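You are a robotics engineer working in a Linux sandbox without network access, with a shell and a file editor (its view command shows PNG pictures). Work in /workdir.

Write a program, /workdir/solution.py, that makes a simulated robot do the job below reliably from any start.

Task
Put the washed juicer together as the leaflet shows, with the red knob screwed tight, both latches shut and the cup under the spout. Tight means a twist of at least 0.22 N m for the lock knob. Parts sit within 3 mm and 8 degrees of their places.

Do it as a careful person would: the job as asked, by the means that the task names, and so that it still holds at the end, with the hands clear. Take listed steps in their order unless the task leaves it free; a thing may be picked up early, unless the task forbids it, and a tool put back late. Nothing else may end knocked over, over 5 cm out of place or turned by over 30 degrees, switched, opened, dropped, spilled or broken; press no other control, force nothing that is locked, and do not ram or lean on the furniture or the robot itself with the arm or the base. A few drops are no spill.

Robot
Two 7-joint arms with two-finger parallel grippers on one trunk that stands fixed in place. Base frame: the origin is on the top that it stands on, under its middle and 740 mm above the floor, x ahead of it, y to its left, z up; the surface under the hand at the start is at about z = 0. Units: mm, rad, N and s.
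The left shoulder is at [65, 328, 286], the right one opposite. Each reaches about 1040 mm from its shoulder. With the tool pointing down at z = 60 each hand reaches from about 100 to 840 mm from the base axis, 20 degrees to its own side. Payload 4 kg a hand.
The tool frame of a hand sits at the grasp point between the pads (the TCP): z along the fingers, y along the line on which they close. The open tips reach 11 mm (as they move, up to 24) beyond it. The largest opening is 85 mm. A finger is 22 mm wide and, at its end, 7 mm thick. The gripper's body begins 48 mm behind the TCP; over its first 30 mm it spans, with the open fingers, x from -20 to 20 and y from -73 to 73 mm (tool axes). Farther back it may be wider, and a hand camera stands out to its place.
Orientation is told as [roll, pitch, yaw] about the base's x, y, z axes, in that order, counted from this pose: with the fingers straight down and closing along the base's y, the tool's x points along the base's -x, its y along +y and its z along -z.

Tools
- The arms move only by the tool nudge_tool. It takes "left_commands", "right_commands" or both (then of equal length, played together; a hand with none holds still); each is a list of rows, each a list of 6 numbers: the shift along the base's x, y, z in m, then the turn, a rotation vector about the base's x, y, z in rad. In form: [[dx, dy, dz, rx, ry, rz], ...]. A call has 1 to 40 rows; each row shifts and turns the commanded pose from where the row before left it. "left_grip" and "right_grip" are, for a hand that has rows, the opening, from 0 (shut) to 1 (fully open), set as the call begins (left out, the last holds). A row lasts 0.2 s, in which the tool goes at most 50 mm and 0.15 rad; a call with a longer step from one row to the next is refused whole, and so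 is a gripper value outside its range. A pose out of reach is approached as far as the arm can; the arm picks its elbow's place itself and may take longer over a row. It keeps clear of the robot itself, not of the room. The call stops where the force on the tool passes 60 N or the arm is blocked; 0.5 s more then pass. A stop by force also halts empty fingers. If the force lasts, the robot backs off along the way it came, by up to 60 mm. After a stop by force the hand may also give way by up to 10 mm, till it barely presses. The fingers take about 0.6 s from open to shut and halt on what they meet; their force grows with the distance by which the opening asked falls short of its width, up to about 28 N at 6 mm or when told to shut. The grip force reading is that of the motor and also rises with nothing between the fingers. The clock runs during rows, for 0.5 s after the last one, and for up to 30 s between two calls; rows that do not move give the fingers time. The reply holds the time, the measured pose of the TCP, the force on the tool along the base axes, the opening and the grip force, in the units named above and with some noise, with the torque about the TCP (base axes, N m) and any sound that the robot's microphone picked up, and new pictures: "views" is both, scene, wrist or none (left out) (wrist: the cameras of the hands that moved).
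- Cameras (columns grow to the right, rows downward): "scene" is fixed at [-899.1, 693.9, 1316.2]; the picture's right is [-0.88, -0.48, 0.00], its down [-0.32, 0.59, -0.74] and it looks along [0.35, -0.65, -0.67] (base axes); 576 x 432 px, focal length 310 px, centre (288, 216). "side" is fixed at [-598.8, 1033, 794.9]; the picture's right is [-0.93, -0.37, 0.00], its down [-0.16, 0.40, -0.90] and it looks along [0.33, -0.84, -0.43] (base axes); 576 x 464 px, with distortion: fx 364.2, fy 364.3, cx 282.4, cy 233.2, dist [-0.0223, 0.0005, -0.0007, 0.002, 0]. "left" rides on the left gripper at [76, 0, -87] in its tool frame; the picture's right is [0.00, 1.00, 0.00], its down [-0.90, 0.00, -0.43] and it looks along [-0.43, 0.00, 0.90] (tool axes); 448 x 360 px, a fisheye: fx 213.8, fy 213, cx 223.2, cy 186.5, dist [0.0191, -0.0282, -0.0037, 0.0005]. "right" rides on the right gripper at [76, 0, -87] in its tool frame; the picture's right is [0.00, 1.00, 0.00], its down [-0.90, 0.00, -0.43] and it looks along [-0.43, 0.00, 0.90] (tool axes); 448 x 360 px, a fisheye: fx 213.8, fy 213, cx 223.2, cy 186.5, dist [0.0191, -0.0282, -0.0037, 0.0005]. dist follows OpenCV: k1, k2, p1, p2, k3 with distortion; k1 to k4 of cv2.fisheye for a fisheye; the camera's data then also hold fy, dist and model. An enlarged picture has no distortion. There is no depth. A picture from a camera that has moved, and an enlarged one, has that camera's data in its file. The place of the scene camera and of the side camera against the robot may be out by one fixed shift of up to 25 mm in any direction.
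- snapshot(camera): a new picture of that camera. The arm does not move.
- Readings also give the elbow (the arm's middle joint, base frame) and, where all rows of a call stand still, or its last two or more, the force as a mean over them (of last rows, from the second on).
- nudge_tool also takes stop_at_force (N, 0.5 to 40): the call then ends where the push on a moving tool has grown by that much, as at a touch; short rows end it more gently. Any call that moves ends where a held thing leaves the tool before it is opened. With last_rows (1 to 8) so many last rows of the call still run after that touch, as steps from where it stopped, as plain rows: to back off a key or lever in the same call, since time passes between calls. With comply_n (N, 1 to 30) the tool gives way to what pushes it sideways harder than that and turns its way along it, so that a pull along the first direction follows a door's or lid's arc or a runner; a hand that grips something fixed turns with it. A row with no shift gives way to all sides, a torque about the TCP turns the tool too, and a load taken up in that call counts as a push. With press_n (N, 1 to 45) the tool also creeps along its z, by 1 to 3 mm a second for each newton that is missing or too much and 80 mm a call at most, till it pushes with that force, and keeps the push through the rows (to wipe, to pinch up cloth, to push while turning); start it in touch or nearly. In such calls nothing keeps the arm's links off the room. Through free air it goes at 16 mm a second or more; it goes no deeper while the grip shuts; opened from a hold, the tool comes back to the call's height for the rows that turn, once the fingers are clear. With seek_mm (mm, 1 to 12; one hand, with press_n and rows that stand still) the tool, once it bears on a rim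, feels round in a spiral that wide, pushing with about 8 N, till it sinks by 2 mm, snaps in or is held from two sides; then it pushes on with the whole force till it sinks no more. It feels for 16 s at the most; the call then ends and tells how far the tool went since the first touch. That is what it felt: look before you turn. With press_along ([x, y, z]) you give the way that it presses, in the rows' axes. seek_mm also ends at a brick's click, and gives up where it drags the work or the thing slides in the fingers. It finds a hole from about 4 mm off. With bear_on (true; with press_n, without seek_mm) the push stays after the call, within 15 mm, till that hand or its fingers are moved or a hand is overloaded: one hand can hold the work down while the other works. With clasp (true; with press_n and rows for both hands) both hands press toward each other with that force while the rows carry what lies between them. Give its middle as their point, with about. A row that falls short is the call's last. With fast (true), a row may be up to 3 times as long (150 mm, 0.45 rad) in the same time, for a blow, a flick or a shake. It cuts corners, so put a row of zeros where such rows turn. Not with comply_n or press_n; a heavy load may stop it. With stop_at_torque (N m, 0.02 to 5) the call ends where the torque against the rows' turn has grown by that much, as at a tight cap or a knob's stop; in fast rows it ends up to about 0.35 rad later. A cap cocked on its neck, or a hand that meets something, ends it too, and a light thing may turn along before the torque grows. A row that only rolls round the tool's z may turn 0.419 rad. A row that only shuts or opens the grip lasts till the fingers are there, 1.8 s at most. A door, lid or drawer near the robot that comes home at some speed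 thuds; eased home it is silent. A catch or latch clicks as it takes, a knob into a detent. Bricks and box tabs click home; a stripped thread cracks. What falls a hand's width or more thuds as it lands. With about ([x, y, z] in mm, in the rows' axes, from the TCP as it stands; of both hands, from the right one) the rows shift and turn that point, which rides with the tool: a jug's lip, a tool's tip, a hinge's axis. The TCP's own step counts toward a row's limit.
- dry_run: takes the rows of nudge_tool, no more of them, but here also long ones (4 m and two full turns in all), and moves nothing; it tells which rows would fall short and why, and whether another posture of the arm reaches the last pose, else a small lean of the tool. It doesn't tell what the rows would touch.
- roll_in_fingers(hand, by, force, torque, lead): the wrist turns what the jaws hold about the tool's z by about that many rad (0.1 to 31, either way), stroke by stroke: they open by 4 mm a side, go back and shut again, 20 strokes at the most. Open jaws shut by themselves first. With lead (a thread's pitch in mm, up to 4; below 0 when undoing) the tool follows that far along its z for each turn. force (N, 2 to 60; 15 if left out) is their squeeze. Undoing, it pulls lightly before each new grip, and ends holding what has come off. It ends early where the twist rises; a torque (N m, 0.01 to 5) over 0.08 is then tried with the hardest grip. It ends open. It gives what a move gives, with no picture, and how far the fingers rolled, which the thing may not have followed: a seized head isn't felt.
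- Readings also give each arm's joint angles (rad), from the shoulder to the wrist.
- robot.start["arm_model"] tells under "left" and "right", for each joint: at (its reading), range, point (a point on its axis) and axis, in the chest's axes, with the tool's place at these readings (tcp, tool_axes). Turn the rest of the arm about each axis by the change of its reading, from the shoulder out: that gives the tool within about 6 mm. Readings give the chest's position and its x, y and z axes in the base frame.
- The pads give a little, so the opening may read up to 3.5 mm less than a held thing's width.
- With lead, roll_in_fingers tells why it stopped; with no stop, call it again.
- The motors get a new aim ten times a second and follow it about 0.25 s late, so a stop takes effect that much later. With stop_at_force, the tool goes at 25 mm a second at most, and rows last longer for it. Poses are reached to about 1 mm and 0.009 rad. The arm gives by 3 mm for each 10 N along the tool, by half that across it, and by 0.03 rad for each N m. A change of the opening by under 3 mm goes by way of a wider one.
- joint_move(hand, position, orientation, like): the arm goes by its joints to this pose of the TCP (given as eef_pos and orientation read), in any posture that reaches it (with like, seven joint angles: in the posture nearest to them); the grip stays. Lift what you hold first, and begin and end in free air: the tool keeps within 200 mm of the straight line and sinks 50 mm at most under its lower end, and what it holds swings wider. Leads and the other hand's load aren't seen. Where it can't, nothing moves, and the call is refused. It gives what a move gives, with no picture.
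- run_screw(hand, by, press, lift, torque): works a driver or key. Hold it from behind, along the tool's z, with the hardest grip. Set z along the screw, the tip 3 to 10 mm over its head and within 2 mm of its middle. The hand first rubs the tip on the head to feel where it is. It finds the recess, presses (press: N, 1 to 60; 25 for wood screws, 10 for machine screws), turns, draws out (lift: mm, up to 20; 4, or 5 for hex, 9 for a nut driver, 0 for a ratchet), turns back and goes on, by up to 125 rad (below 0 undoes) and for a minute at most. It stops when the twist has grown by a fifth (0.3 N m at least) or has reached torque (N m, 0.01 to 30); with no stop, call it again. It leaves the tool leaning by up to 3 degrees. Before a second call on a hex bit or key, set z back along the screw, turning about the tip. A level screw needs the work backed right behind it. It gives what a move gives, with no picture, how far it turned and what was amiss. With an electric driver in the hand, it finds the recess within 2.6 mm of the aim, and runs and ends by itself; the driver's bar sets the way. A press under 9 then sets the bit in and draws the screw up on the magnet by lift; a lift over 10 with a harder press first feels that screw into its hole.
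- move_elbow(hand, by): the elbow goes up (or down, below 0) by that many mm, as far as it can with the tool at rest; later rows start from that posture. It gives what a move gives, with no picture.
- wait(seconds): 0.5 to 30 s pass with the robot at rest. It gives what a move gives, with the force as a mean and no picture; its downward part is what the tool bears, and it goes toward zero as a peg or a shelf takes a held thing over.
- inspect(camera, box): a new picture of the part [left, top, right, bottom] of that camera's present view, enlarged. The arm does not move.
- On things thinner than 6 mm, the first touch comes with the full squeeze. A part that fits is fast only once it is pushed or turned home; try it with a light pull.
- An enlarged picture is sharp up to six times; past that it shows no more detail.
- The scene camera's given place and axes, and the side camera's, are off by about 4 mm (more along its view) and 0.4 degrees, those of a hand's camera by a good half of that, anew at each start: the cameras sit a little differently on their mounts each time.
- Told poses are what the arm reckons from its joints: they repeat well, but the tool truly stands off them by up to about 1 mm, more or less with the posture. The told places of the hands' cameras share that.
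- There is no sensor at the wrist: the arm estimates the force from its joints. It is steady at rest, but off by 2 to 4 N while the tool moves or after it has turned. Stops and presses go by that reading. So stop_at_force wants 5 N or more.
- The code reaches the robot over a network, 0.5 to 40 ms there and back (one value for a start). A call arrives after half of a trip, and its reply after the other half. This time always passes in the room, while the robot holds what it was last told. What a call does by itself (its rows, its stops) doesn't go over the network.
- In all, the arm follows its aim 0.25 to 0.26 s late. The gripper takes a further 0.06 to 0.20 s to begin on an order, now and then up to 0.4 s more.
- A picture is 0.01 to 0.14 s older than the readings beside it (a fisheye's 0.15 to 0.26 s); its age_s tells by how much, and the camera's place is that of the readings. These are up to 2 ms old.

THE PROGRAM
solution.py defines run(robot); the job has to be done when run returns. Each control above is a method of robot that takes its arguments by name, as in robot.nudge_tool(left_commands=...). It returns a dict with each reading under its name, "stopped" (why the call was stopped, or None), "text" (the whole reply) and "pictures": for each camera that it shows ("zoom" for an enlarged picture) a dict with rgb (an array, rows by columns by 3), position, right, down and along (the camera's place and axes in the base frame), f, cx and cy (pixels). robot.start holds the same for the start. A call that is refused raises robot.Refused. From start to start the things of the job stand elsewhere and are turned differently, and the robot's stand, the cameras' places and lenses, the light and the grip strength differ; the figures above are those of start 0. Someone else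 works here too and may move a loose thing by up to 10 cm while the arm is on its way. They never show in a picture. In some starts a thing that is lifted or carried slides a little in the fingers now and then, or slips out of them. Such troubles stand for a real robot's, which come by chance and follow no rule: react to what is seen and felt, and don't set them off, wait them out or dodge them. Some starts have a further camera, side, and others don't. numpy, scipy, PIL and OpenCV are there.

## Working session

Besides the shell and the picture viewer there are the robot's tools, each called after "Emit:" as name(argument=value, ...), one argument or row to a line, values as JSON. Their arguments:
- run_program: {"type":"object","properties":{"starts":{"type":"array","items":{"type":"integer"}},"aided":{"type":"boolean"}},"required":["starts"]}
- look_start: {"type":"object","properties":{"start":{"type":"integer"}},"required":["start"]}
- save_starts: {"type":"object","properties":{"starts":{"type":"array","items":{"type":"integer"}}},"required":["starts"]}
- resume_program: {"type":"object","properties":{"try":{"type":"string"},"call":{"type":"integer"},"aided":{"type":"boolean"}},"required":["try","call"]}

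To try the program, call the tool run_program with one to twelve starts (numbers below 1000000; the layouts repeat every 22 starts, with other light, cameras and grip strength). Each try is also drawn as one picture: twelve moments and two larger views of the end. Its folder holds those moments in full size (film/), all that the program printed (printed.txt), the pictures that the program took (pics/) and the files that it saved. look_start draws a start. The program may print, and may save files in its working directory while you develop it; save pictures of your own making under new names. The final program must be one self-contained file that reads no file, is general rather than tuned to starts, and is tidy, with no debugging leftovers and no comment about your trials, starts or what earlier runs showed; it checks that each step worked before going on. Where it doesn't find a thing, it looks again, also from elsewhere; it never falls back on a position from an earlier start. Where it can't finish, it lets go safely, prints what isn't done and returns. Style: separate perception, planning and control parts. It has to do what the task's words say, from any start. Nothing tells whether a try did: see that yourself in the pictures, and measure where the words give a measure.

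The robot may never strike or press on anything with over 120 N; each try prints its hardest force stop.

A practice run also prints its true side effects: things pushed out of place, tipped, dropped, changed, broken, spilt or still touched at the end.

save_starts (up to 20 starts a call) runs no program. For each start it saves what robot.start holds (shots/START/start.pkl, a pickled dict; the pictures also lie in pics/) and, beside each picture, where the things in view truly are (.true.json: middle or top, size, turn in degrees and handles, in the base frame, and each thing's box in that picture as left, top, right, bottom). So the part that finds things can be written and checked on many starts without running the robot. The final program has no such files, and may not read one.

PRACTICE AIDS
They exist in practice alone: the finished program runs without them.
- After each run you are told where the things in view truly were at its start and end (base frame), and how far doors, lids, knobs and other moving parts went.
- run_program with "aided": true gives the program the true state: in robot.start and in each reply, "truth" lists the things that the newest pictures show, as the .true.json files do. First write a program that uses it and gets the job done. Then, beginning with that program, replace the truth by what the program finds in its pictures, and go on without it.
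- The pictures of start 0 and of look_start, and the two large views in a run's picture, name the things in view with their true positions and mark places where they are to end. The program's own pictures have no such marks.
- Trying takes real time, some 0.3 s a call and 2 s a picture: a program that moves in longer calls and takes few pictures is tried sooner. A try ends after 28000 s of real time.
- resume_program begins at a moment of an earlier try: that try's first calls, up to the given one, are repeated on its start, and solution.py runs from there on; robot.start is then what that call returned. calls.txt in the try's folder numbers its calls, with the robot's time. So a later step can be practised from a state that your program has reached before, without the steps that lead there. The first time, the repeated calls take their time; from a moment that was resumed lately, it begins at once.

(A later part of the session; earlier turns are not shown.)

```bash
cd /workdir; sed -n 1,400p src/f_planning.py
```

```text
from e_search import *

# ======================================================================================
# Planning, part 1: what the arms reach and what they keep clear of
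# ======================================================================================

SWIVELS = np.radians([0, 20, -20, 40, -40, 60, -60])
LEAST_MARGIN = np.array([0.1, 0.1, 0.1, 0.08, 0.1, 0.06, 0.2])
LEAST_BEND = 0.3
MAST_BALLS = np.array([(0, 0, z, 20) for z in range(120, 800, 30)] + [(30, 0, 900, 95)], float)


class Arm:
    """One arm, taken as a ball shoulder, an elbow and a ball wrist."""

    def __init__(self, start, hand):
        model = start["arm_model"][hand]
        chest = frame(start["chest position"], np.array(start["chest axes"]).T)
        self.limits = np.array(model["range"])
        carried, self.joints = chest, []
        for reading, point, axis in zip(model["at"], model["point"], model["axis"]):
            self.joints.append((apply(carried, point), unit(carried[:3, :3] @ axis)))
            carried = carried @ frame(point, rot(-reading * unit(axis))) @ shift(*-np.array(point))
        self.stretched = carried @ frame(model["tcp"], np.array(model["tool_axes"]).T)
        self.signs = np.sign([axis[1] + axis[2] for _, axis in self.joints])
        heights = [point[2] for point, _ in self.joints[1::2]] + [self.stretched[2, 3]]
        self.shoulder = np.array([*self.joints[0][0][:2], heights[0]])
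        self.upper, self.fore, self.hand = np.diff(heights)

    def forward(self, postures):
        """The tool's pose and the elbow for each row of joint angles."""
        carried = [np.eye(4)]
        for angles, (point, axis) in zip(postures.T, self.joints):
            hinge = np.tile(np.eye(4), (len(angles), 1, 1))
            hinge[:, :3, :3] = rot(np.outer(angles, axis))
            carried.append(carried[-1] @ shift(*point) @ hinge @ shift(*-point))
        return carried[-1] @ self.stretched, (carried[3] @ shift(*self.joints[3][0]))[:, :3, 3]

    def bearing(self, point):
        return math.atan2(point[1] - self.shoulder[1], point[0] - self.shoulder[0])

    def postures(self, tools):
        """Joint angles and elbows for each tool pose and each swivel of the elbow."""
        wrist = tools[:, :3, 3] - self.hand * tools[:, :3, 2] - self.shoulder
        span = np.linalg.norm(wrist, axis=1)
        line = unit(wrist)
        side = unit(np.cross(UP, line))
        lift = np.arccos(np.clip((self.upper ** 2 + span ** 2 - self.fore ** 2) / (2 * self.upper * span), -1, 1))
        outward = np.cos(SWIVELS)[:, None] * np.cross(line, side)[:, None] + np.sin(SWIVELS)[:, None] * side[:, None]
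        upper = (np.cos(lift)[:, None] * line)[:, None] + np.sin(lift)[:, None, None] * outward
        fore = unit(wrist[:, None] - self.upper * upper)
        heading = np.arctan2(line[:, 1], line[:, 0])[:, None]
        q1 = heading + wrap(np.arctan2(upper[..., 1], upper[..., 0]) - heading, math.pi)
        q2 = np.arctan2(upper[..., 0] * np.cos(q1) + upper[..., 1] * np.sin(q1), upper[..., 2])
        axes = axis_turns(2, q1) @ axis_turns(1, q2)
        fore = np.einsum("nkji,nkj->nki", axes, fore)
        q3, q4 = np.arctan2(fore[..., 1], fore[..., 0]), np.arccos(np.clip(fore[..., 2], -1, 1))
        axes = axes @ axis_turns(2, q3) @ axis_turns(1, q4)
        rest = np.swapaxes(axes, -1, -2) @ (tools[:, :3, :3] @ self.stretched[:3, :3].T)[:, None]
        q5, q7 = np.arctan2(rest[..., 1, 2], rest[..., 0, 2]), np.arctan2(rest[..., 2, 1], -rest[..., 2, 0])
        q6 = np.arccos(np.clip(rest[..., 2, 2], -1, 1))
        return np.stack([wrap(q1), q2, q3, q4, q5, q6, q7], -1) * self.signs, self.shoulder + self.upper * upper

    def balls(self, tools, elbows):
        """The upper arm, forearm and hand as rows of x, y, z and radius; six, five and seven of them."""
        wrist = tools[..., :3, 3] - self.hand * tools[..., :3, 2]
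        camera = tools[..., :3, :3] @ (62, 0, -135) + tools[..., :3, 3]
        tcp = tools[..., :3, 3]
        rows = [(self.shoulder + s * (elbows - self.shoulder), 58) for s in np.linspace(0.15, 1, 6)]
        rows += [(elbows + s * (wrist - elbows), 52) for s in np.linspace(0.2, 1, 5)]
        rows += [(wrist + s * (tcp - wrist), r) for s, r in ((0.17, 48), (0.34, 46), (0.5, 46), (0.66, 50), (0.8, 60), (0.97, 30))]
        rows += [(camera, 48)]
        return np.stack([np.concatenate([np.broadcast_to(p, elbows.shape), np.full(elbows.shape[:-1] + (1,), r)], -1)
                         for p, r in rows], -2)

    def room(self, tools, elbows, obstacles):
        """The arm's gap to the obstacles, or that of its hand to its upper arm."""
        balls = self.balls(tools, elbows).astype(np.float32)
        return np.minimum(ball_gap(balls[..., :14, :], obstacles.astype(np.float32)), ball_gap(balls[..., 11:, :], balls[..., :4, :]))

    def options(self, tools, obstacles):
        """For each tool pose and each swivel: how awkward the posture is (infinite if out of reach), and that posture."""
        angles, elbows = self.postures(tools)
        margin = np.minimum(angles - self.limits[:, 0], self.limits[:, 1] - angles) - LEAST_MARGIN
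        margin[..., 3] = np.minimum(margin[..., 3], angles[..., 3] - LEAST_BEND)
        room = self.room(tools[:, None], elbows, obstacles)
        cost = 1.5 * np.exp(-np.maximum(margin, 0) / 0.15).sum(-1) + 3 * np.exp(-np.maximum(room, 0) / 20) + 1.5 * SWIVELS ** 2
        cost[(margin < 0).any(-1) | (room < 5)] = np.inf
        return cost, angles


def ball_gap(these, those):
    """The narrowest gap between two sets of balls."""
    a, b = these[..., :, None, :], those[..., None, :, :]
    apart = np.sqrt(sum((a[..., k] - b[..., k]) ** 2 for k in range(3)))
    return (apart - a[..., 3] - b[..., 3]).min((-1, -2))


FAR_ENOUGH = 25.0


def hand_clearance(tools, opening, cloud, enough=FAR_ENOUGH):
    """For each tool pose, the distance from the hand to the nearest point of the cloud, up to `enough`."""
    poses, sizes = (array.astype(np.float32) for array in hand_boxes(round(opening)))
    corners = hand_corners(tools, opening)
    cloud = cloud[cloud[:, 2] > corners[..., 2].min() - enough]
    cloud = cloud[((cloud > corners.min((0, 1)) - enough) & (cloud < corners.max((0, 1)) + enough)).all(1)]
    out = np.full(len(tools), float(enough))
    for k, tool in enumerate(tools):
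        x, y, z = inverse(tool)[:3].astype(np.float32) @ np.vstack([cloud.T, np.ones(len(cloud), np.float32)])
        x_, y = np.abs(x), np.abs(y)
        near = (y < 76 + enough) & (z < 25 + enough) & ((x_ < 20 + enough) | ((z < enough - 70) & (x_ < 102 + enough)))
        local = np.column_stack([x[near], y[near], z[near]])
        beyond = np.abs((local - poses[:, None, :3, 3]) @ poses[:, :3, :3]) - sizes[:, None]
        outside = np.maximum(np.maximum(beyond[..., 0], beyond[..., 1]), beyond[..., 2])
        near = outside < enough
        distance = np.linalg.norm(np.maximum(beyond[near], 0), axis=-1) + np.minimum(outside[near], 0)
        out[k] = distance.min(initial=enough)
    return out


@functools.lru_cache(maxsize=None)
def box_corners(opening):
    half = np.array([apply(pose, CUBE_CORNERS * size) for pose, size in zip(*hand_boxes(opening))])
    return np.concatenate([half, half * (1, -1, 1)], 1).reshape(-1, 3)


def hand_corners(tools, opening):
    """The corners of the hand's boxes at each tool pose; the first 32 are those of the fingers."""
    tools = np.asarray(tools)
    return box_corners(round(opening)) @ np.swapaxes(tools[:, :3, :3], 1, 2) + tools[:, None, :3, 3]


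def glide(poses, step=12.0):
    """The poses with more in between, no farther apart than `step` mm or its worth in turning."""
    out = [poses[0]]
    for a, b in zip(poses, poses[1:]):
        distance, angle = gap(a, b)
        count = max(1, math.ceil(max(distance, 320 * angle) / step))
        out += [between(a, b, (k + 1) / count) for k in range(count)]
    return np.array(out)


class Scene:
    """Where things are believed to be."""

    def __init__(self, arms):
        self.arms = arms
        self.things = {"mast": (MAST, np.eye(4))}
        self.things.update({f"{hand} foot": (ARM_FOOT, shift(*arm.shoulder[:2])) for hand, arm in arms.items()})
        self.clutter = np.zeros((0, 3))
        self.table, self.wall = None, math.inf
        self.idle, self.busy = {}, None
        self.assembly = [MOTOR.name]

    def put(self, part, pose):
        self.things[part.name] = (part.shape, pose)

    def take(self, part):
        self.things.pop(part.name, None)
        self.assembly = [name for name in self.assembly if name != part.name]

    def pose(self, part):
        return self.things[part.name][1] if part.name in self.things else None

    def put_latch(self, side, angle):
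        name = f"latch {side}"
        self.things[name] = (LATCH, self.pose(MOTOR) @ latch_pose(side, angle))
        self.assembly += [name] * (name not in self.assembly)

    def assembly_shape(self):
        """The juicer as built so far, in the motor unit's frame; without the cup, which nothing holds in its place."""
        back = inverse(self.pose(MOTOR))
        things = [self.things[name] for name in self.assembly if name != CUP.name]
        return functools.reduce(Shape.__add__, (shape.moved(back @ pose) for shape, pose in things))

    def move(self, part, pose):
        """Corrects a part's pose; the motor unit takes along what is built on it."""
        change = pose @ inverse(self.pose(part))
        for name in self.assembly if part is MOTOR else [part.name]:
            shape, old = self.things[name]
            self.things[name] = (shape, frame((change @ old)[:3, 3], rot(rotvec((change @ old)[:3, :3]))))

    def all_but(self, names):
        return [thing for name, thing in self.things.items() if name not in names]

    def solids(self, about, without):
        """The triangles of the things around a spot, but for those named."""
        return np.concatenate([shape.solid(pose) for shape, pose in self.all_but(without)
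                               if np.linalg.norm(pose[:2, 3] - about[:2]) < 330] + [np.zeros((0, 3, 3))])

    def seats(self, part):
        """The poses in which the part is home."""
        seat = self.pose(part.mate) @ part.seat
        return [upright(*seat[:3, 3], yaw_of(seat) + angle) for angle in part.turns()]

    def nearest_seat(self, part, pose):
        """The way of being home that is nearest to the pose."""
        seat = min(self.seats(part), key=lambda option: gap(option, pose)[1])
        return seat if part.period else upright(*seat[:3, 3], yaw_of(pose))

    def loose(self):
        """The parts that are not built in yet."""
        return [part for part in PARTS if part.name not in self.assembly]

    def sweep(self, part):
        """Forgets the clutter that lies where the part turns out to be."""
        outline = footprint(*self.things[part.name])
        self.clutter = self.clutter[[cv2.pointPolygonTest(outline, spot[:2].tolist(), True) < -25 for spot in self.clutter]]

    def footprints(self):
        return [footprint(*thing) for thing in self.things.values()]

    def mark_out_table(self):
        """Takes what things stand on for the table, and the back of the farthest for the wall."""
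        self.table = cv2.convexHull(np.concatenate(self.footprints()))
        self.wall = float(self.table[..., 0].max()) + 4

    def is_table(self, spot, margin):
        return cv2.pointPolygonTest(self.table, [*map(float, spot)], True) > margin

    def cloud(self, about, reach, without=None, spacing=3.0):
        """Points on everything within `reach` of the spot `about` on the table."""
        clouds = [self.clutter]
        for name, (shape, pose) in self.things.items():
            if name != without and np.linalg.norm(pose[:2, 3] - about[:2]) < reach + 250:
                clouds.append(apply(pose, shape.skin(spacing if shape not in (LEAFLET.shape, MAST, ARM_FOOT) else 8.0)))
        cloud = np.concatenate(clouds)
        return cloud[np.linalg.norm(cloud[:, :2] - about[:2], axis=1) < reach].astype(np.float32)

    def obstacles(self, hand):
        """The mast and the other arm, as balls."""
        return np.concatenate([MAST_BALLS, self.idle[other_hand(hand)]])

    def reach(self, hand, tools):
        """For each tool pose: how awkward the best posture is (infinite if there is none), and that posture."""
        tools = np.asarray(tools).reshape(-1, 4, 4)
        _, first, index = np.unique(np.round(tools.reshape(-1, 16), 2) + 0.0, axis=0, return_index=True, return_inverse=True)
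        cost, angles = map(np.concatenate, zip(*(self.arms[hand].options(tools[first[k:k + 200]], self.obstacles(hand))
                                                 for k in range(0, len(first), 200))))
        best = (index.ravel(), cost.argmin(1)[index.ravel()])
        return cost[best], angles[best]

    def posture_before(self, hand, tools):
        """The posture at the first tool pose that best serves the others too, or None."""
        cost, angles = self.arms[hand].options(np.array(tools), self.obstacles(hand))
        total = cost[0] + np.minimum(cost[1:], 30).sum(0)
        return angles[0, total.argmin()] if np.isfinite(total.min()) else None

    def room(self, tools, opening):
        """For each tool pose, how far the hand behind its fingers keeps from the table and the wall."""
        corners = hand_corners(tools, opening)[:, 32:]
        return np.minimum(corners[..., 2].min(1) - 3, self.wall - corners[..., 0].max(1))

    def clearance(self, tools, opening, cloud, enough=FAR_ENOUGH):
        return np.minimum(hand_clearance(tools, opening, cloud, enough), self.room(tools, opening))

    def rest_pose(self, hand):
        arm = self.arms[hand]
        bearing = math.copysign(1.25, arm.shoulder[1])
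        return frame((*(arm.shoulder + polar(380, bearing))[:2], 380), rot((0, 0, bearing + math.pi / 2)) @ TOOL_DOWN)

    def rest_balls(self, hand):
        tool = self.rest_pose(hand)
        return self.arms[hand].balls(tool, self.arms[hand].postures(tool[None])[1][0, 0])


class Transit:
    """A move from the tool pose `start` to `goal` that keeps `berth` clear. `load` is a cloud in the tool's frame."""

    def __init__(self, scene, hand, start, goal, opening, load, berth):
        self.scene, self.hand, self.arm = scene, hand, scene.arms[hand]
        self.ends, self.opening, self.load, self.berth = np.array([start, goal]), opening, load, berth
        self.cloud = scene.cloud(self.ends[:, :3, 3].mean(0), gap(start, goal)[0] / 2 + 450, spacing=8.0)
        self.tree = cKDTree(self.cloud)
        self.at_ends = self.clearance(self.ends)

    def clearance(self, tools):
        free = self.scene.clearance(tools, self.opening, self.cloud)
        if self.load is not None:
            points = np.array([apply(tool, self.load) for tool in tools])
            near = self.tree.query(points, distance_upper_bound=FAR_ENOUGH)[0].min(1)
            free = np.minimum(free, np.minimum(near, points[..., 2].min(1)))
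        return free

    def is_free(self, tools):
        """Whether the hand keeps well clear of everything, or near the ends as clear as it is there."""
        from_ends = np.linalg.norm(tools[:, None, :3, 3] - self.ends[:, :3, 3], axis=-1)
        needed = np.minimum((self.at_ends + 0.15 * from_ends).min(1) - 2, self.berth)
        return all((self.clearance(tools[k::5]) > needed[k::5]).all() for k in range(min(5, len(tools))))

    def way(self, posture, last_posture):
        """The shortest free way as tool poses and the postures for them, or None."""
        for tools in sorted(ways(self.arm, *self.ends, last_posture[6] - posture[6]), key=way_length):
            cost, postures = self.scene.reach(self.hand, tools[1:])
            cost[-1], postures[-1] = 0, last_posture
            usable = np.flatnonzero(np.isfinite(cost))
            if (len(usable) == len(cost) - usable[0] and usable[0] <= 3
                    and np.abs(np.diff(postures[usable, 6])).max(initial=0) < 2 and self.is_free(glide(tools, 22))):
                return list(zip(tools[1:][usable], postures[usable]))
        return None

    def runs_straight(self, start, end):
        """Whether the joints may run evenly between two pairs of tool pose and posture."""
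        shares = np.linspace(0, 1, 5 + int(np.abs(end[1] - start[1]).max() / 0.06))[:, None]
        tools, elbows = self.arm.forward(start[1] + shares * (end[1] - start[1]))
        places, chord = tools[:, :3, 3], start[0][:3, 3] + shares * (end[0][:3, 3] - start[0][:3, 3])
        places += (1 - shares) * (chord[0] - places[0]) + shares * (chord[-1] - places[-1])
        room = self.arm.room(tools, elbows, self.scene.obstacles(self.hand))
        return (np.linalg.norm(places - chord, axis=1).max() < 130 and places[:, 2].min() > chord[:, 2].min() - 25
                and room.min() > min(room[0], room[-1], 25) - 4 and self.is_free(tools))


def way_length(way):
    steps = np.diff(way[:, :3, 3], axis=0)
    return np.linalg.norm(steps, axis=1).sum() + 0.3 * np.abs(steps[:, 2]).sum()


def ways(arm, start, goal, roll):
    """Ways that swing round the arm's foot, low or high and tight or wide, while the last joint turns by `roll`."""
    ends = (start, goal)
    bearings = np.array([arm.bearing(end[:3, 3]) for end in ends])
    radii = [np.linalg.norm(end[:2, 3] - arm.shoulder[:2]) for end in ends]
    yaws = np.array([yaw_of(end[:3, :3] @ TOOL_DOWN) for end in ends])
    leans = [rotvec(rot((0, 0, -yaw)) @ end[:3, :3] @ TOOL_DOWN) for yaw, end in zip(yaws, ends)]
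    expected = bearings[1] - bearings[0] - arm.signs[6] * roll
    yaws[1] = yaws[0] + expected + wrap(yaws[1] - yaws[0] - expected)
    s = np.linspace(0, 1, 21)
    direct = [(None, 1.0)]
    raised = list(itertools.product((0, 50, 100, 170, 250), (0.2, 0.6)))
    turning = ((0, 1), (0.5, 1), (0, 0.5))
    for when, (rise, ramp), bulge, erect in itertools.product(turning, direct + raised, (0, 90, -90, 180, -180), (0, 1)):
        if rise is None:
            u, z = s, np.interp(s, (0, 1), (start[2, 3], goal[2, 3]))
        else:
            top = max(start[2, 3], goal[2, 3]) + rise
            u = np.clip((s - 0.1) / 0.8, 0, 1) if ramp < 0.5 else s
            z = np.interp(s, (0, ramp, max(ramp, 0.8), 1), (start[2, 3], top, top, goal[2, 3]))
        arch = np.sin(math.pi * u)
        places = polar(np.interp(u, (0, 1), radii) + bulge * arch ** 0.7, np.interp(u, (0, 1), bearings), z)
        lean = (leans[0] + np.outer(u, leans[1] - leans[0])) * (1 - erect * arch ** 0.7)[:, None]
        way = np.tile(np.eye(4), (len(s), 1, 1))
        way[:, :3, 3] = places + (*arm.shoulder[:2], 0)
        way[:, :3, :3] = rot(np.outer(np.interp(u, when, yaws), UP)) @ rot(lean) @ TOOL_DOWN
        yield way


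# ======================================================================================
# Planning, part 2: grasps
# ======================================================================================

PICK_LIFT = 95.0
CHANGE_OF_HANDS = 0.7
Pick = collections.namedtuple("Pick", "hand grasp opening lift")
Place = collections.namedtuple("Place", "target lead opening")
Meeting = collections.namedtuple("Meeting", "pose grasp opening release")
Move = collections.namedtuple("Move", "pick place home meeting", defaults=[None])


def tightness(clearance):
    return max(4 * math.exp(-clearance / 2.5) - 0.17, 0) if clearance > 0.7 else math.inf


def best_opening(scene, tools, grasp, spares, around):
    """The cost and the opening with which the fingers best pass along `tools`."""
    best = (math.inf, FULL_OPENING)
    for spare in sorted({min(spare, grasp.spare) for spare in spares}, reverse=True):
        free = scene.clearance(tools[:1], grasp.width + spare, around, 11)[0] - 1
        if free > 0.7:
            free = min(free, scene.clearance(tools[1:], grasp.width + spare, around, 11).min() - 1)
        best = min(best, (tightness(min(free, spare / 2)), grasp.width + spare))
        if free > spare / 2 - 3 or free < 2 - spare / 2:
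            break
    return best


def backed(tool, distances):
    return np.array([tool @ shift(z=-distance) for distance in distances])


def way_out(tool, far):
    """The poses in which the open hand leaves a part: back along the fingers, a little or `far`, then straight up."""
    back = backed(tool, (0, 10, 25, 45) if far else (0, 6))
    return np.array([*back, *(shift(z=z) @ back[-1] for z in (8, 20, 40, 65))])


def letting_go(scene, grasp, target, lead, around):
    """The cost of bringing the hand in along `lead` and out again, and the opening to let go with."""
    tool = target @ grasp.tool
    if hand_corners([tool], grasp.width)[0, :, 2].min() < 0.7:
        return math.inf, FULL_OPENING
    cost, opening = best_opening(scene, way_out(tool, not grasp.fits), grasp, (16, 9, 5), around)
    if np.isfinite(cost) and len(lead) > 1:
        way_in = glide([shift(*offset) @ tool for offset in lead] + [tool], 18)
        cost += tightness(scene.clearance(way_in, grasp.width, around, 11).min() - 1)
    return cost, opening


def fallen_grasps(part, pose):
    """Pinches from above on a part that does not stand upright."""
```

```bash
cd /workdir; sed -n 401,740p src/f_planning.py
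```

```text
    grasps = []
    for centre, closing, width, bite in part.waists:
        closing = pose[:3, :3] @ closing
        if abs(closing[2]) < 0.3:
            grasps += pinches(apply(pose, centre), closing, width, bite, 2.0, cost=10 * closing[2] ** 2, along=closing * closing[2] - UP)
    own = apply(pose, part.shape.skin())
    return makeshift(grasp._replace(tool=inverse(pose) @ grasp.tool) for grasp in grasps
                     if hand_clearance([grasp.tool], grasp.width + 5, own, 1.0)[0] > 0.5
                     and hand_corners([grasp.tool], grasp.width)[..., 2].min() > 0.7)


def likeness(grasp, other):
    distance, angle = gap(grasp.tool, other.tool)
    return 1.3 * math.exp(-(distance / 20) ** 2 - (angle / 0.6) ** 2)


class Handling:
    """Chooses how a part is taken from where it stands and brought to a target; it shuns grasps that `failed`."""

    def __init__(self, scene, part, pose, failed=()):
        self.scene, self.part, self.pose = scene, part, pose
        self.grasps = part.grasps if is_upright(pose) else fallen_grasps(part, pose)
        self.in_part = np.array([grasp.tool for grasp in self.grasps])
        self.around = scene.cloud(pose[:3, 3], 330, without=part.name)
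        self.tree = cKDTree(scene.cloud(pose[:3, 3], 280, without=part.name, spacing=8.0))
        self._picks = {}
        tools = pose @ self.in_part
        self.lifts = np.stack([np.broadcast_to(UP, tools[:, :3, 2].shape), -tools[:, :3, 2]], 1) * PICK_LIFT
        self.pick_cost, self.pick_roll = {}, {}
        own = np.array([grasp.cost + sum(likeness(grasp, other) for other in failed) for grasp in self.grasps])
        for hand in HANDS:
            low, angles = scene.reach(hand, tools)
            above = np.repeat(tools[:, None], 2, 1)
            above[..., :3, 3] += self.lifts
            high = scene.reach(hand, above)[0].reshape(-1, 2)
            self.pick_cost[hand] = (low[:, None] + high) / 2 + own[:, None] + (0, 0.05)
            self.pick_cost[hand] += CHANGE_OF_HANDS * (hand != scene.busy)
            self.pick_roll[hand] = angles[:, 6]

    def pick(self, index, way):
        """The cost and the opening for one grasp, lifted straight up (way 0) or along the fingers."""
        if (index, way) not in self._picks:
            offsets = np.array([shift(*share * self.lifts[index, way]) for share in (0, 0.1, 0.22, 0.4, 0.65, 1)])
            tools = offsets @ self.pose @ self.in_part[index]
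            cost, opening = best_opening(self.scene, tools, self.grasps[index], (24, 16, 9, 5), self.around)
            if np.isfinite(cost):
                cost += self.scraping(offsets @ self.pose, self.tree)
            self._picks[index, way] = (cost, opening)
        return self._picks[index, way]

    def picks(self, most):
        """Up to `most` pairs of cost and Pick, cheapest first, of which no two are alike."""
        found = []
        for cost, hand, (index, way) in sorted((self.pick_cost[hand][at], hand, at) for hand in HANDS
                                               for at in zip(*np.nonzero(np.isfinite(self.pick_cost[hand])))):
            grasp = self.grasps[index]
            if len(found) < most and all(hand != pick.hand or likeness(grasp, pick.grasp) < 1 or other > cost + 1.5
                                         for other, pick in found):
                extra, opening = self.pick(index, way)
                if np.isfinite(extra):
                    found.append((cost + extra, Pick(hand, grasp, opening, self.lifts[index, way])))
        return sorted(found, key=lambda entry: entry[0])

    def scraping(self, poses, tree):
        """The cost of the part's own way, which starts at rest."""
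        points = np.array([apply(pose, self.part.shape.skin(8.0)) for pose in glide(poses)])
        free = tree.query(points, distance_upper_bound=FAR_ENOUGH)[0].min(1)
        return 0.0 if free.min() > min(free[0] - 1, 8) else tightness(free.min() - 4)

    def best(self, targets, leads, fitting=False):
        """The cheapest (cost, Pick, Place), or None.

        `leads` are (cost, shifts): the part passes those shifts from its target, in order, on its way in.
        """
        targets = np.asarray(targets)
        tools = targets[None] @ self.in_part[:, None]
        around = self.scene.cloud(targets[0, :3, 3], 380, without=self.part.name)
        entries = []
        for hand, (number, (lead_cost, lead)) in itertools.product(HANDS, enumerate(leads)):
            low, angles = self.scene.reach(hand, tools)
            high = self.scene.reach(hand, shift(*lead[0]) @ tools)[0]
            roll = np.abs(angles[:, 6].reshape(tools.shape[:2]) - self.pick_roll[hand][:, None])
            cost = (((low + high) / 2).reshape(tools.shape[:2]) + 0.04 * roll + lead_cost)[..., None] + self.pick_cost[hand][:, None]
            cost[[fitting and not grasp.fits for grasp in self.grasps]] = np.inf
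            entries += [(cost[at], hand, number, *at) for at in zip(*np.nonzero(np.isfinite(cost)))]
        best, places = None, {}
        for cost, hand, number, index, which, way in sorted(entries):
            if best is not None and cost >= best[0]:
                break
            lead, key = leads[number][1], (number, (np.round(tools[index, which], 1) + 0.0).tobytes())
            if key not in places:
                places[key] = letting_go(self.scene, self.grasps[index], targets[which], lead, around)
            cost += places[key][0]
            if np.isfinite(cost) and (best is None or cost < best[0]):
                pick_cost, opening = self.pick(index, way)
                if np.isfinite(pick_cost) and (best is None or cost + pick_cost < best[0]):
                    best = (cost + pick_cost, Pick(hand, self.grasps[index], opening, self.lifts[index, way]),
                            Place(targets[which], lead, places[key][1]))
        return best

    def relay(self, finish):
        """A move to a free spot on the table from which `finish(handling)` finds a good way home, or None."""
        best = None
        for spot in free_spots(self.scene, self.part, self.pose[:3, 3])[:5]:
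            stands = [upright(*spot, 0, a) @ shift(*-self.part.middle[:2]) for a in ALL_ROUND[::2]]
            for _ in range(3):
                first = self.best(stands, [(0.0, [UP * 70])])
                if first is None:
                    break
                second = finish(Handling(self.scene, self.part, first[2].target))
                if second is not None and (best is None or first[0] + second[0] < best[0]):
                    best = (first[0] + second[0], *first[1:])
                if not self.part.period or (second is not None and second[0] < 2.5):
                    break
                stands = [stand for stand in stands if gap(stand, first[2].target)[1] > 0.6]
            if best is not None and best[0] < 5:
                break
        return best


def free_spots(scene, part, origin, hand=None):
    """Spots on the table where a part that comes from `origin`, in that hand, could stand; the best first."""
    motor = scene.pose(MOTOR)[:2, 3]
    grid = np.stack(np.meshgrid(np.arange(120, scene.wall - 120, 15), np.arange(-900, 900, 15)), -1).reshape(-1, 2)
    cloud = scene.cloud(motor, 2000, without=part.name, spacing=8.0)
    size = np.linalg.norm(part.shape.skin(8.0)[:, :2] - part.middle[:2], axis=1).max()
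    room = cKDTree(cloud[:, :2]).query(grid)[0] - size
    cost = 4 * np.exp(-room / 22) + np.linalg.norm(grid - (motor + origin[:2]) / 2, axis=1) / 400
    nearest = min(HANDS, key=lambda name: np.linalg.norm(motor - scene.arms[name].shoulder[:2]))
    for name, arm in scene.arms.items():
        distance = np.linalg.norm(grid - arm.shoulder[:2], axis=1)
        awkward = np.maximum(np.maximum(330 - distance, distance - 580), 0) / 40
        cost += awkward if name in (nearest, hand) else 0.15 * np.minimum(awkward, 6)
    spots = []
    for k in np.argsort(cost):
        if room[k] > 15 and scene.is_table(grid[k], 0.7 * size) and all(np.linalg.norm(grid[k] - spot) > 110 for spot in spots):
            spots.append(grid[k])
            if len(spots) == 6:
                break
    return spots


RELAY_COST = 2.5


def plan_step(scene, part, failed=()):
    """The next Move of a part on its way home, or None."""
    if not is_upright(scene.pose(part)):
        return plan_righting(scene, part, failed)
    motor = scene.pose(MOTOR)
    seats = scene.seats(part)
    leads = [(0.0, [UP * part.hover])]
    if part is DRAWER:
        leads = [((70 - run) / 40, [(0, -run, part.hover), (0, -run, 2.5)]) for run in (70, 45, 25, 8)]
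    if part is TIP:
        leads = [(0.0, [(31, 0, part.hover), (31, 0, 0)])]
    leads = [(cost, np.array(shifts, float) @ motor[:3, :3].T) for cost, shifts in leads]
    if part is DRAWER:
        others = Scene(scene.arms)
        others.things = {name: thing for name, thing in scene.things.items() if name not in (MOTOR.name, part.name)}
        tree = cKDTree(others.cloud(motor[:3, 3], 450, spacing=8.0))
        leads = [(cost, lead) for cost, lead in leads[:-1]
                 if tree.query([apply(pose, part.shape.skin(8.0)) for pose in glide([shift(*s) @ seats[0] for s in lead] + seats)]
                               )[0].min() > 9] + leads[-1:]

    def finish(handling):
        return handling.best(seats, leads, fitting=True)

    handling = Handling(scene, part, scene.pose(part), failed)
    direct = finish(handling)
    if direct is None or direct[0] > RELAY_COST + 2:
        relay = handling.relay(finish)
        if relay is not None and (direct is None or relay[0] + RELAY_COST < direct[0]):
            return Move(*relay[1:], False)
    return None if direct is None else Move(*direct[1:], True)


def plan_clearing(scene, part):
    """A neighbour that hems the part in and the Move that takes it elsewhere, or None."""
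    tree = cKDTree(apply(scene.pose(part), part.shape.skin(8.0)))
    gaps = {other: tree.query(apply(scene.pose(other), other.shape.skin(8.0)))[0].min()
            for other in scene.loose() if other is not part and is_upright(scene.pose(other))}
    for other in sorted((other for other in gaps if gaps[other] < 45), key=gaps.get):
        relay = Handling(scene, other, scene.pose(other)).relay(lambda handling: (handling.picks(1) or [None])[0])
        if relay is not None:
            return other, Move(*relay[1:], False)
    return None


def plan_set_down(scene, hand, origin, part, grasp):
    """Where a hand that comes from `origin` can put the part down, upright if the grasp allows; a Place or None."""
    attitude = frame(rotation=np.eye(3) if grasp.tool[2, 2] < -0.5 else TOOL_DOWN @ grasp.tool[:3, :3].T)
    lowest = apply(attitude, part.shape.triangles)[..., 2].min()
    attitude[:3, 3] = -np.r_[apply(attitude, part.middle)[:2], lowest]
    for spot in free_spots(scene, part, origin, hand):
        stands = np.array([upright(*spot, 0, a) @ attitude for a in ALL_ROUND])
        cost = scene.reach(hand, stands @ grasp.tool)[0] + scene.reach(hand, shift(z=70) @ stands @ grasp.tool)[0]
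        around = scene.cloud(spot, 330, without=part.name)
        for k in np.argsort(cost)[:min(8, np.isfinite(cost).sum())]:
            tight, opening = letting_go(scene, grasp, stands[k], [UP * 70], around)
            if np.isfinite(tight):
                return Place(stands[k], [UP * 70], opening)
    return None


MEETING_SPOTS = ((400, 0, 400), (480, 0, 430))
ATTITUDES = Rotation.random(500, random_state=1).as_matrix()
HAND_OVER_RUN = 90.0
LEVELLING_RUN = 55.0


def interlocks(part, given):
    """The grasps with which a second hand can take the part from a hand that holds it by `given`, with their costs."""
    run, release = (0, 10, 25, 50), given.width + min(given.spare, 12)
    giver = apply(given.tool, hand_shape(round(given.width)).skin())
    giver, found = giver[np.linalg.norm(giver - part.middle, axis=1) < 230], []
    for grasp in sorted(part.grasps, key=lambda grasp: grasp.cost + 3 * (not grasp.fits)):
        free = hand_clearance([grasp.tool], grasp.width, giver, 15)[0]
        if free > 2.5 and len(found) < 12:
            opening = grasp.width + min(grasp.spare, 16)
            taker = apply(grasp.tool, hand_shape(round(grasp.width)).skin())
            free = min(free, hand_clearance(backed(grasp.tool, run), opening, giver, 15).min(),
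                       hand_clearance(backed(given.tool, run), release, taker, 15).min())
            if free > 2.5:
                found.append((grasp.cost + tightness(free / 2), Meeting(None, grasp, opening, release)))
    return sorted(found, key=lambda entry: entry[0])


def meeting_pose(scene, giver, given, taken):
    """The cost and the pose of a part in the air at which both hands reach it, or None."""
    taker = other_hand(giver)
    poses = np.array([frame(spot, attitude) for spot in MEETING_SPOTS for attitude in ATTITUDES]) @ shift(*-given.tool[:3, 3])
    poses = poses[np.maximum((poses @ given.tool)[:, 2, 2], (poses @ taken.tool)[:, 2, 2]) < 0.3]
    if not len(poses):
        return None
    cost, postures = scene.reach(giver, poses @ given.tool)
    cost = cost + scene.reach(taker, poses @ taken.tool)[0]
    best = None
    for k in np.argsort(cost)[:min(12, np.isfinite(cost).sum())]:
        tool, elbow = scene.arms[giver].forward(postures[k:k + 1])
        obstacles = np.concatenate([MAST_BALLS, scene.arms[giver].balls(tool[0], elbow[0])])
        run = backed(poses[k] @ taken.tool, (0, HAND_OVER_RUN))
        total = (cost[k] + scene.arms[taker].options(run, obstacles)[0].sum(0).min()
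                 + scene.reach(giver, backed(tool[0], [HAND_OVER_RUN]))[0][0])
        if np.isfinite(total) and (best is None or total < best[0]):
            best = (total / 3, poses[k])
    return best


def plan_righting(scene, part, failed):
    """A Move that stands a fallen part up: one hand lifts it as it lies, the other takes it over by its top."""
    pose, best = scene.pose(part), (math.inf, None)
    if not fallen_grasps(part, pose):
        return None
    for cost, pick in Handling(scene, part, pose, failed).picks(10):
        for more, meeting in interlocks(part, pick.grasp)[:4] if cost < best[0] - 1 else []:
            found = meeting_pose(scene, pick.hand, pick.grasp, meeting.grasp)
            if found is not None and cost + more + found[0] < best[0]:
                place = plan_set_down(scene, other_hand(pick.hand), found[1][:3, 3], part, meeting.grasp)
                if place is not None:
                    best = (cost + more + found[0], Move(pick, place, False, meeting._replace(pose=found[1])))
    return best[1]


def plan_levelling(scene):
    """The Pick with which the flat pads pinch the spout tip level where it hangs, or None."""
    seat, options = scene.seats(TIP)[0], []
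    around = scene.cloud(seat[:3, 3], 330, without=TIP.name)
    for grasp in (grasp for grasp in TIP.grasps if abs(grasp.tool[1, 1]) > 0.99):
        way = backed(seat @ grasp.tool, (0, 10, 25, LEVELLING_RUN))
        cost, opening = best_opening(scene, way, grasp, (16, 9), around)
        cost += grasp.cost + tightness(scene.clearance(way, opening, around[around[:, 2] > 180]).min() / 3)
        options += [(cost + scene.reach(hand, way)[0].mean() + CHANGE_OF_HANDS * (hand != scene.busy),
                     Pick(hand, grasp, opening, way[-1, :3, 3] - way[0, :3, 3])) for hand in HANDS]
    cost, pick = min(options, key=lambda option: option[0])
    return pick if np.isfinite(cost) else None


def plan_latch(scene, side):
    """The hand and the poses of its shut fingers, in the motor unit's frame, that push a latch home; or None."""
    motor, options = scene.pose(MOTOR), []
    outward, lengthwise = side * motor[:3, 0], motor[:3, 1]
    heads = np.array([apply(motor @ latch_pose(side, angle), LATCH_HEAD) for angle in np.linspace(LATCH_OPEN, -0.02, 8)])
    heads = np.vstack([heads[0] + 9 * outward, heads])
    around = scene.cloud(heads[0], 330, without=f"latch {side}")
    for flip, lean, sway in itertools.product((1, -1), np.radians([0, 12, -12, 25]), np.radians([0, 15, -15, 30, -30])):
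        axes = rot(sway * outward) @ rot(lean * side * lengthwise) @ tool_frame((0, 0, 0), -UP, flip * lengthwise)[:3, :3]
        offset = axes @ (math.copysign(PAD_HALF_WIDTH, axes[:, 0] @ outward), 0, 13 - finger_reach(0))
        tools = np.array([frame(head + offset, axes) for head in heads])
        way = np.concatenate([[shift(z=60) @ tools[0]], tools[::3], [shift(z=60) @ tools[-1]]])
        fixed = tightness(scene.clearance(way, 0, around).min() - 2) + (lean / 0.4) ** 2 + (sway / 0.4) ** 2
        options += [(fixed + scene.reach(hand, way)[0].mean() + CHANGE_OF_HANDS * (hand != scene.busy), hand, tools)
                    for hand in HANDS]
    cost, hand, tools = min(options, key=lambda option: option[0])
    return (hand, inverse(motor) @ tools) if np.isfinite(cost) else None


# ======================================================================================
# Planning, part 3: where to look from
# ======================================================================================


def station(x, y, yaw=math.pi / 2):
    """A tool pose high over the table whose camera looks down on the spot; it leans to see far to the side."""
    lean = np.clip(abs(y) - 760, 0, 160) / 600 * math.copysign(1, y)
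    return frame((x, y, 400), rot((lean, 0, 0)) @ rot(UP * yaw) @ TOOL_DOWN)


def plan_viewpoints(scene, part):
    """A hand, and the tool poses from which its camera sees a loose part aslant from as many sides as it can."""
    pose = scene.pose(part)
    middle, level_axis = apply(pose, part.middle), min(pose[:3, :3].T, key=lambda axis: abs(axis[2]))
    around, tours = scene.cloud(middle, 400, spacing=8.0), {hand: [] for hand in HANDS}
    choices = np.array(list(itertools.product((0, 0.35, -0.35), (0, 0.2, 0.45), (0, 45, 110))))
    for heading in math.atan2(level_axis[1], level_axis[0]) + np.arange(4) * math.pi / 2:
        tools = np.array([frame(middle, rot(UP * (heading + aside)) @ TOOL_DOWN) @ turn(y=erect - 0.3) @ shift(z=-part.radius - 55 - back)
                          for aside, erect, back in choices])
        fixed = np.where(scene.clearance(tools, FULL_OPENING, around) > 15, np.abs(choices) @ (2, 6, 0.03), np.inf)
        for hand, tour in tours.items():
            cost, angles = scene.reach(hand, tools)
            best = np.argmin(cost + fixed)
            if np.isfinite(cost[best] + fixed[best]):
                tour.append((angles[best, 6], tools[best]))
    hand = max(HANDS, key=lambda name: len(tours[name]) + 0.5 * (name == scene.busy))
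    return hand, [tool for _, tool in sorted(tours[hand], key=lambda stop: stop[0])]


def survey_rounds(near=None):
    """Lists of stations, each to be used if those before left something unfound."""
    rounds = [[station(310, y) for y in (700, 460, 220, -20, -260, -500, -740, -900)],
              [station(250, y, 1.1) for y in (-880, -620, -380, -140, 140, 340, 580, 860)],
              [station(430, y, 2.0) for y in (700, 440, 180, -80, -340, -600)]]
    if near is not None:
        x, y = np.clip(near[0], 290, 380), np.clip(near[1], -780, 700)
        rounds.insert(0, [station(x, y + aside) for aside in (160, -90)])
    return rounds
```

```bash
cd /workdir; grep -v "^TRUTH" runs/032_start136/log.txt | grep -n "falls short" | head -3; n=$(grep -v "^TRUTH" runs/032_start136/log.txt | grep -n "falls short" | head -1 | cut -d: -f1); grep -v "^TRUTH" runs/032_start136/log.txt | sed -n "$((n-25)),$((n+25))p" | cut -c1-260
```

```text
321:[221 t468 c120] MISHAP the right hand falls short of its aim
366:[254 t524 c124] MISHAP the left hand falls short of its aim
387:[267 t534 c125] MISHAP the left hand falls short of its aim
      . 213 t443.2 inspect {'camera': 'right', 'box': [213, 46, 373, 206]}  
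      . 214 t443.2 inspect {'camera': 'right', 'box': [76, 45, 237, 206]}  
[214 t443 c106] revisit motor unit #14 at[ 386.2  -266.67    0.  ] s0.81 n953 err[ 0.97 -1.48  0.  ] yaw0.3 tilt0.0/0 age0
[214 t443 c107] revisit spout tip #14 at[288.47  29.46   0.  ] s0.87 n98 err[-0.53 -1.54 -0.5 ] yaw0.6 tilt0.0/0 age0
[214 t443 c107] revisit seal collar #14 at[161.52 -37.04   0.  ] s0.78 n228 err[ 0.52 -3.04 -0.5 ] yaw0.0 tilt0.0/0 age0
[214 t443 c107] revisit coupling #14 at[124.44  48.44   0.  ] s0.57 n115 err[ 0.44 -3.56 -0.  ] yaw-2.6 tilt0.0/0 age0
[214 t443 c107] revisit basket #14 at[546.51 -71.99   0.  ] s0.74 n521 err[0.51 0.01 0.  ] yaw2.8 tilt0.0/0 age0
[214 t443 c107] revisit lock knob #14 at[ 141.88 -371.34    0.  ] s0.70 n77 err[ 0.88 -3.34  0.  ] yaw0.0 tilt0.0/0 age0
[214 t443 c107] revisit cover #14 at[490.77 246.22   0.  ] s0.61 n219 err[-2.84 -1.34 -0.  ] yaw-0.0 tilt0.0/0 age0
[214 t443 c107] revisit feed dish #14 at[350.59 -78.81   0.  ] s0.64 n443 err[ 0.59 -1.81  0.  ] yaw0.0 tilt0.0/0 age0
[214 t443 c107] revisit pusher #14 at[193.46 272.71   0.  ] s0.67 n39 err[-2.54 -3.29  0.  ] yaw0.0 tilt0.0/0 age0
[214 t443 c111] found cup - 0.000
[214 t443 c113] before cup #14 at[-98.74 -26.18  23.01] s0.64 n117 err[-461.31  165.67  -47.5 ] yaw0.0 tilt85.0/126 age0 #14 at[-111.38  -33.77   23.01] s0.29 n132 err[-460.66  155.99  -47.5 ] yaw0.0 tilt85.0/126 age0
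[214 t443 c115] found cup #14 at[-98.74 -26.18  23.01] s0.64 n117 err[-461.31  165.67  -47.5 ] yaw0.0 tilt85.0/126 age0 1.484
[214 t443 c119] found cup - 3.142
      . 215 t460.0 joint_move {'hand': 'right', 'position': [72.37, 180.54, 253.37], 'orientation': [0.0, 0.1, 2.15], 'like': [1.29, 0.63, -0.54, 1.23, 0.35, 1.46, -2.8]} p[ 72.2 180.6 253.1] F[ 0.4 -0.8 -3.9] T[ 0.12  0.01 -0.06] w85.2/0.0 q[ 1.29  0.64 -0.54
[215 t460 c120] by rows 3
      . 216 t461.9 nudge_tool {'right_commands': '7rows sum[-107.07, -35.53, -33.59, -0.02, -0.02, 0.58]'} p[-35.2 144.4 219.1] F[ 0.7 -0.9 -2.1] T[0.28 0.15 0.09] w85.2/0.0 q[ 1.44  0.64 -0.68  1.4   0.47  1.35 -2.58] {"right joints allow a turn about the too
[216 t462 c120] by rows 3
      . 217 t465.5 nudge_tool {'right_commands': '7rows sum[-77.57, -85.89, -33.45, 0.0, -0.02, 0.58]'} p[-107.2   67.4  189.1] F[ 2.1  0.4 -2.2] T[ 0.07  0.41 -0.03] w85.2/0.1 q[ 1.32  0.97 -1.49  1.67  1.02  1.58 -2.81] {'right hand out of reach, approached 
[217 t466 c120] by rows 3
      . 218 t466.2 nudge_tool {'right_commands': '4rows sum[-12.99, -61.36, -14.74, 0.0, -0.01, 0.24]'} p[-107.1   67.8  189.3] F[ 2.1  0.5 -2.3] T[ 0.03  0.36 -0.04] w85.2/0.1 q[ 1.32  0.97 -1.49  1.67  1.02  1.58 -2.8 ] {'right hand out of reach, approached 
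      . 219 t467.0 nudge_tool {'right_commands': '4rows sum[-13.09, -61.76, -14.94, 0.0, -0.01, 0.24]'} p[-107.1   67.7  189.3] F[ 2.   0.6 -2.4] T[ 0.    0.38 -0.04] w85.2/0.0 q[ 1.32  0.97 -1.49  1.67  1.02  1.58 -2.8 ] {'right hand out of reach, approached 
      . 220 t467.7 nudge_tool {'right_commands': '4rows sum[-13.09, -61.66, -14.94, 0.0, -0.01, 0.24]'} p[-107.1   67.7  189.3] F[ 2.1  0.5 -2.3] T[ 0.02  0.38 -0.04] w85.2/0.1 q[ 1.32  0.97 -1.49  1.67  1.02  1.58 -2.8 ] {'right hand out of reach, approached 
      . 221 t468.4 nudge_tool {'right_commands': '4rows sum[-13.09, -61.66, -14.94, 0.0, -0.01, 0.24]'} p[-107.1   67.7  189.3] F[ 2.4  0.4 -2.3] T[ 0.04  0.43 -0.04] w85.2/0.0 q[ 1.32  0.97 -1.49  1.67  1.02  1.58 -2.8 ] {'right hand out of reach, approached 
[221 t468 c120] MISHAP the right hand falls short of its aim
      . 222 t469.2 nudge_tool {'right_commands': '1rows sum[0.0, 0.0, 0.0, 0.0, 0.0, 0.0]', 'right_grip': 1.0} p[-107.1   67.7  189.3] F[ 2.3  0.5 -2.2] T[ 0.03  0.37 -0.06] w85.2/0.0 q[ 1.32  0.97 -1.49  1.67  1.02  1.58 -2.8 ] {"right joints allow a turn abo
      . 223 t470.5 nudge_tool {'right_commands': '4rows sum[-0.83, -0.1, 25.94, 0.0, 0.0, 0.0]'} p[-107.9   67.8  215.3] F[ 0.   0.6 -2.7] T[ 0.12 -0.14 -0.16] w85.2/0.0 q[ 1.32  0.93 -1.51  1.62  0.99  1.62 -2.77] {"right joints allow a turn about the tool's 
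      . 224 t471.7 nudge_tool {'right_commands': '3rows sum[-0.03, -0.2, 44.94, 0.0, 0.0, 0.0]'} p[-107.7   67.3  261. ] F[ 0.9 -0.7 -2.3] T[ 0.29  0.05 -0.24] w85.2/0.1 q[ 1.32  0.83 -1.49  1.54  0.89  1.66 -2.69] {"right joints allow a turn about the tool's 
      . 225 t474.2 joint_move {'hand': 'right', 'position': [23.99, 134.29, 272.9], 'orientation': [-0.0, 0.13, 2.97], 'like': [1.02, 0.83, -1.49, 1.43, 0.9, 1.71, -2.59]} p[ 24.7 134.2 273.2] F[ 0.6  0.4 -2.6] T[-0.07 -0.03 -0.22] w85.2/0.1 q[ 1.06  0.81 -1.3
      . 226 t478.4 joint_move {'hand': 'right', 'position': [547.06, -311.4, 332.4], 'orientation': [-0.0, 0.06, 1.5], 'like': [0.07, 0.43, -0.0, 1.22, 0.06, 1.49, -1.72]} p[ 547.  -312.1  332.2] F[ 1.2 -0.9 -3.5] T[ 0.09  0.29 -0.12] w85.2/0.1 q[ 0.07  0.43  
      . 227 t482.5 joint_move {'hand': 'right', 'position': [179.85, -690.59, 380.0], 'orientation': [0.0, 0.0, 0.32], 'like': [-1.25, 0.16, 0.0, 1.45, 0.0, 1.53, -1.57]} p[ 179.3 -690.3  380.1] F[ 2.7 -1.4 -6.1] T[ 0.24  0.38 -0.43] w85.2/0.0 q[-1.18  0.15  0
      . 228 t487.4 joint_move {'hand': 'left', 'position': [290.0, 227.7, 400.0], 'orientation': [0.0, 0.0, 1.57], 'like': [0.42, -0.15, 0.0, 1.7, 0.0, 1.59, 1.15]} p[289.8 227.6 399.6] F[ 0.2 -0.2 -1.5] T[0.27 0.03 0.06] w85.2/0.0 q[ 0.38 -0.14 -0.03  1.69 -0
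      . 229 t488.1 nudge_tool {'left_commands': '1rows sum[0.0, 0.0, 0.0, 0.0, 0.0, 0.0]'} p[289.9 227.9 399.7] F[-0.8 -0.5 -1.8] T[ 0.27 -0.12  0.04] w85.2/0.1 q[ 0.38 -0.14 -0.03  1.69 -0.    1.6   1.17] {"left joints allow a turn about the tool's z of": [1.
      . 230 t488.1 inspect {'camera': 'left', 'box': [213, 46, 373, 206]}  
      . 231 t488.1 inspect {'camera': 'left', 'box': [76, 45, 237, 206]}  
      . 232 t490.7 joint_move {'hand': 'left', 'position': [290.0, -22.3, 400.0], 'orientation': [0.0, 0.0, 1.57], 'like': [0.99, 0.26, 0.0, 1.26, 0.0, 1.62, 0.58]} p[290.  -22.1 399.9] F[ 1.7 -0.5  0.6] T[0.3  0.2  0.09] w85.2/0.1 q[ 0.97  0.26 -0.03  1.26  0
      . 233 t491.4 nudge_tool {'left_commands': '1rows sum[0.0, 0.0, 0.0, 0.0, 0.0, 0.0]'} p[289.9 -22.  399.9] F[1.7 0.4 0. ] T[0.17 0.17 0.05] w85.2/0.1 q[ 0.96  0.26 -0.04  1.26  0.01  1.62  0.57] {"left joints allow a turn about the tool's z of": [2.618, -
      . 234 t491.4 inspect {'camera': 'left', 'box': [213, 46, 373, 206]}  
      . 235 t491.4 inspect {'camera': 'left', 'box': [76, 45, 237, 206]}  
[235 t491 c121] revisit motor unit #14 at[ 386.24 -267.44    0.  ] s0.84 n418 err[ 0.88 -2.12  0.  ] yaw0.0 tilt0.0/0 age0
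[235 t491 c122] revisit cup #14 at[-104.13  -28.3    23.01] s0.37 n114 err[-458.26  162.76  -47.5 ] yaw0.0 tilt85.0/126 age0
[235 t491 c122] revisit spout tip #14 at[288.75  29.09   0.  ] s0.86 n179 err[-0.25 -1.91 -0.5 ] yaw0.6 tilt0.0/0 age0
[235 t491 c122] revisit seal collar #14 at[160.58 -36.36   0.  ] s0.85 n120 err[-0.42 -2.36 -0.5 ] yaw0.0 tilt0.0/0 age0
[235 t491 c122] revisit coupling #14 at[124.32  48.62   0.  ] s0.78 n209 err[ 0.32 -3.38 -0.  ] yaw-2.2 tilt0.0/0 age0
[235 t491 c122] revisit basket #14 at[545.66 -72.66   0.  ] s0.82 n262 err[-0.34 -0.66 -0.  ] yaw-6.0 tilt0.0/0 age0
[235 t491 c122] revisit cover #14 at[492.78 245.86   0.  ] s0.72 n381 err[-0.83 -1.74 -0.  ] yaw0.1 tilt0.0/0 age0
[235 t491 c122] revisit feed dish #14 at[349.34 -78.97   0.  ] s0.61 n232 err[-0.66 -1.97  0.  ] yaw0.0 tilt0.0/0 age0
[235 t491 c122] revisit pusher #14 at[195.32 273.66   0.  ] s0.84 n112 err[-0.68 -2.34  0.  ] yaw0.0 tilt0.0/0 age0
      . 236 t495.9 joint_move {'hand': 'left', 'position': [101.92, 109.87, 304.17], 'orientation': [0.0, -0.01, 0.6], 'like': [1.39, -0.18, 0.0, 2.03, 0.01, 1.3, 1.15]} p[102.  110.3 303.6] F[-0.6 -0.4  1.4] T[ 0.25 -0.24  0.19] w85.2/0.0 q[ 1.33 -0.18 -0.05 
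      . 237 t498.0 joint_move {'hand': 'left', 'position': [31.15, 133.99, 222.11], 'orientation': [0.0, -0.02, -0.23], 'like': [1.74, -0.16, -0.0, 2.3, 0.02, 1.0, 1.63]} p[ 31.3 134.3 222.4] F[-2.5 -0.2 -2.2] T[ 0.28 -0.52  0.2 ] w85.2/0.1 q[ 1.68 -0.16 -0.04
```

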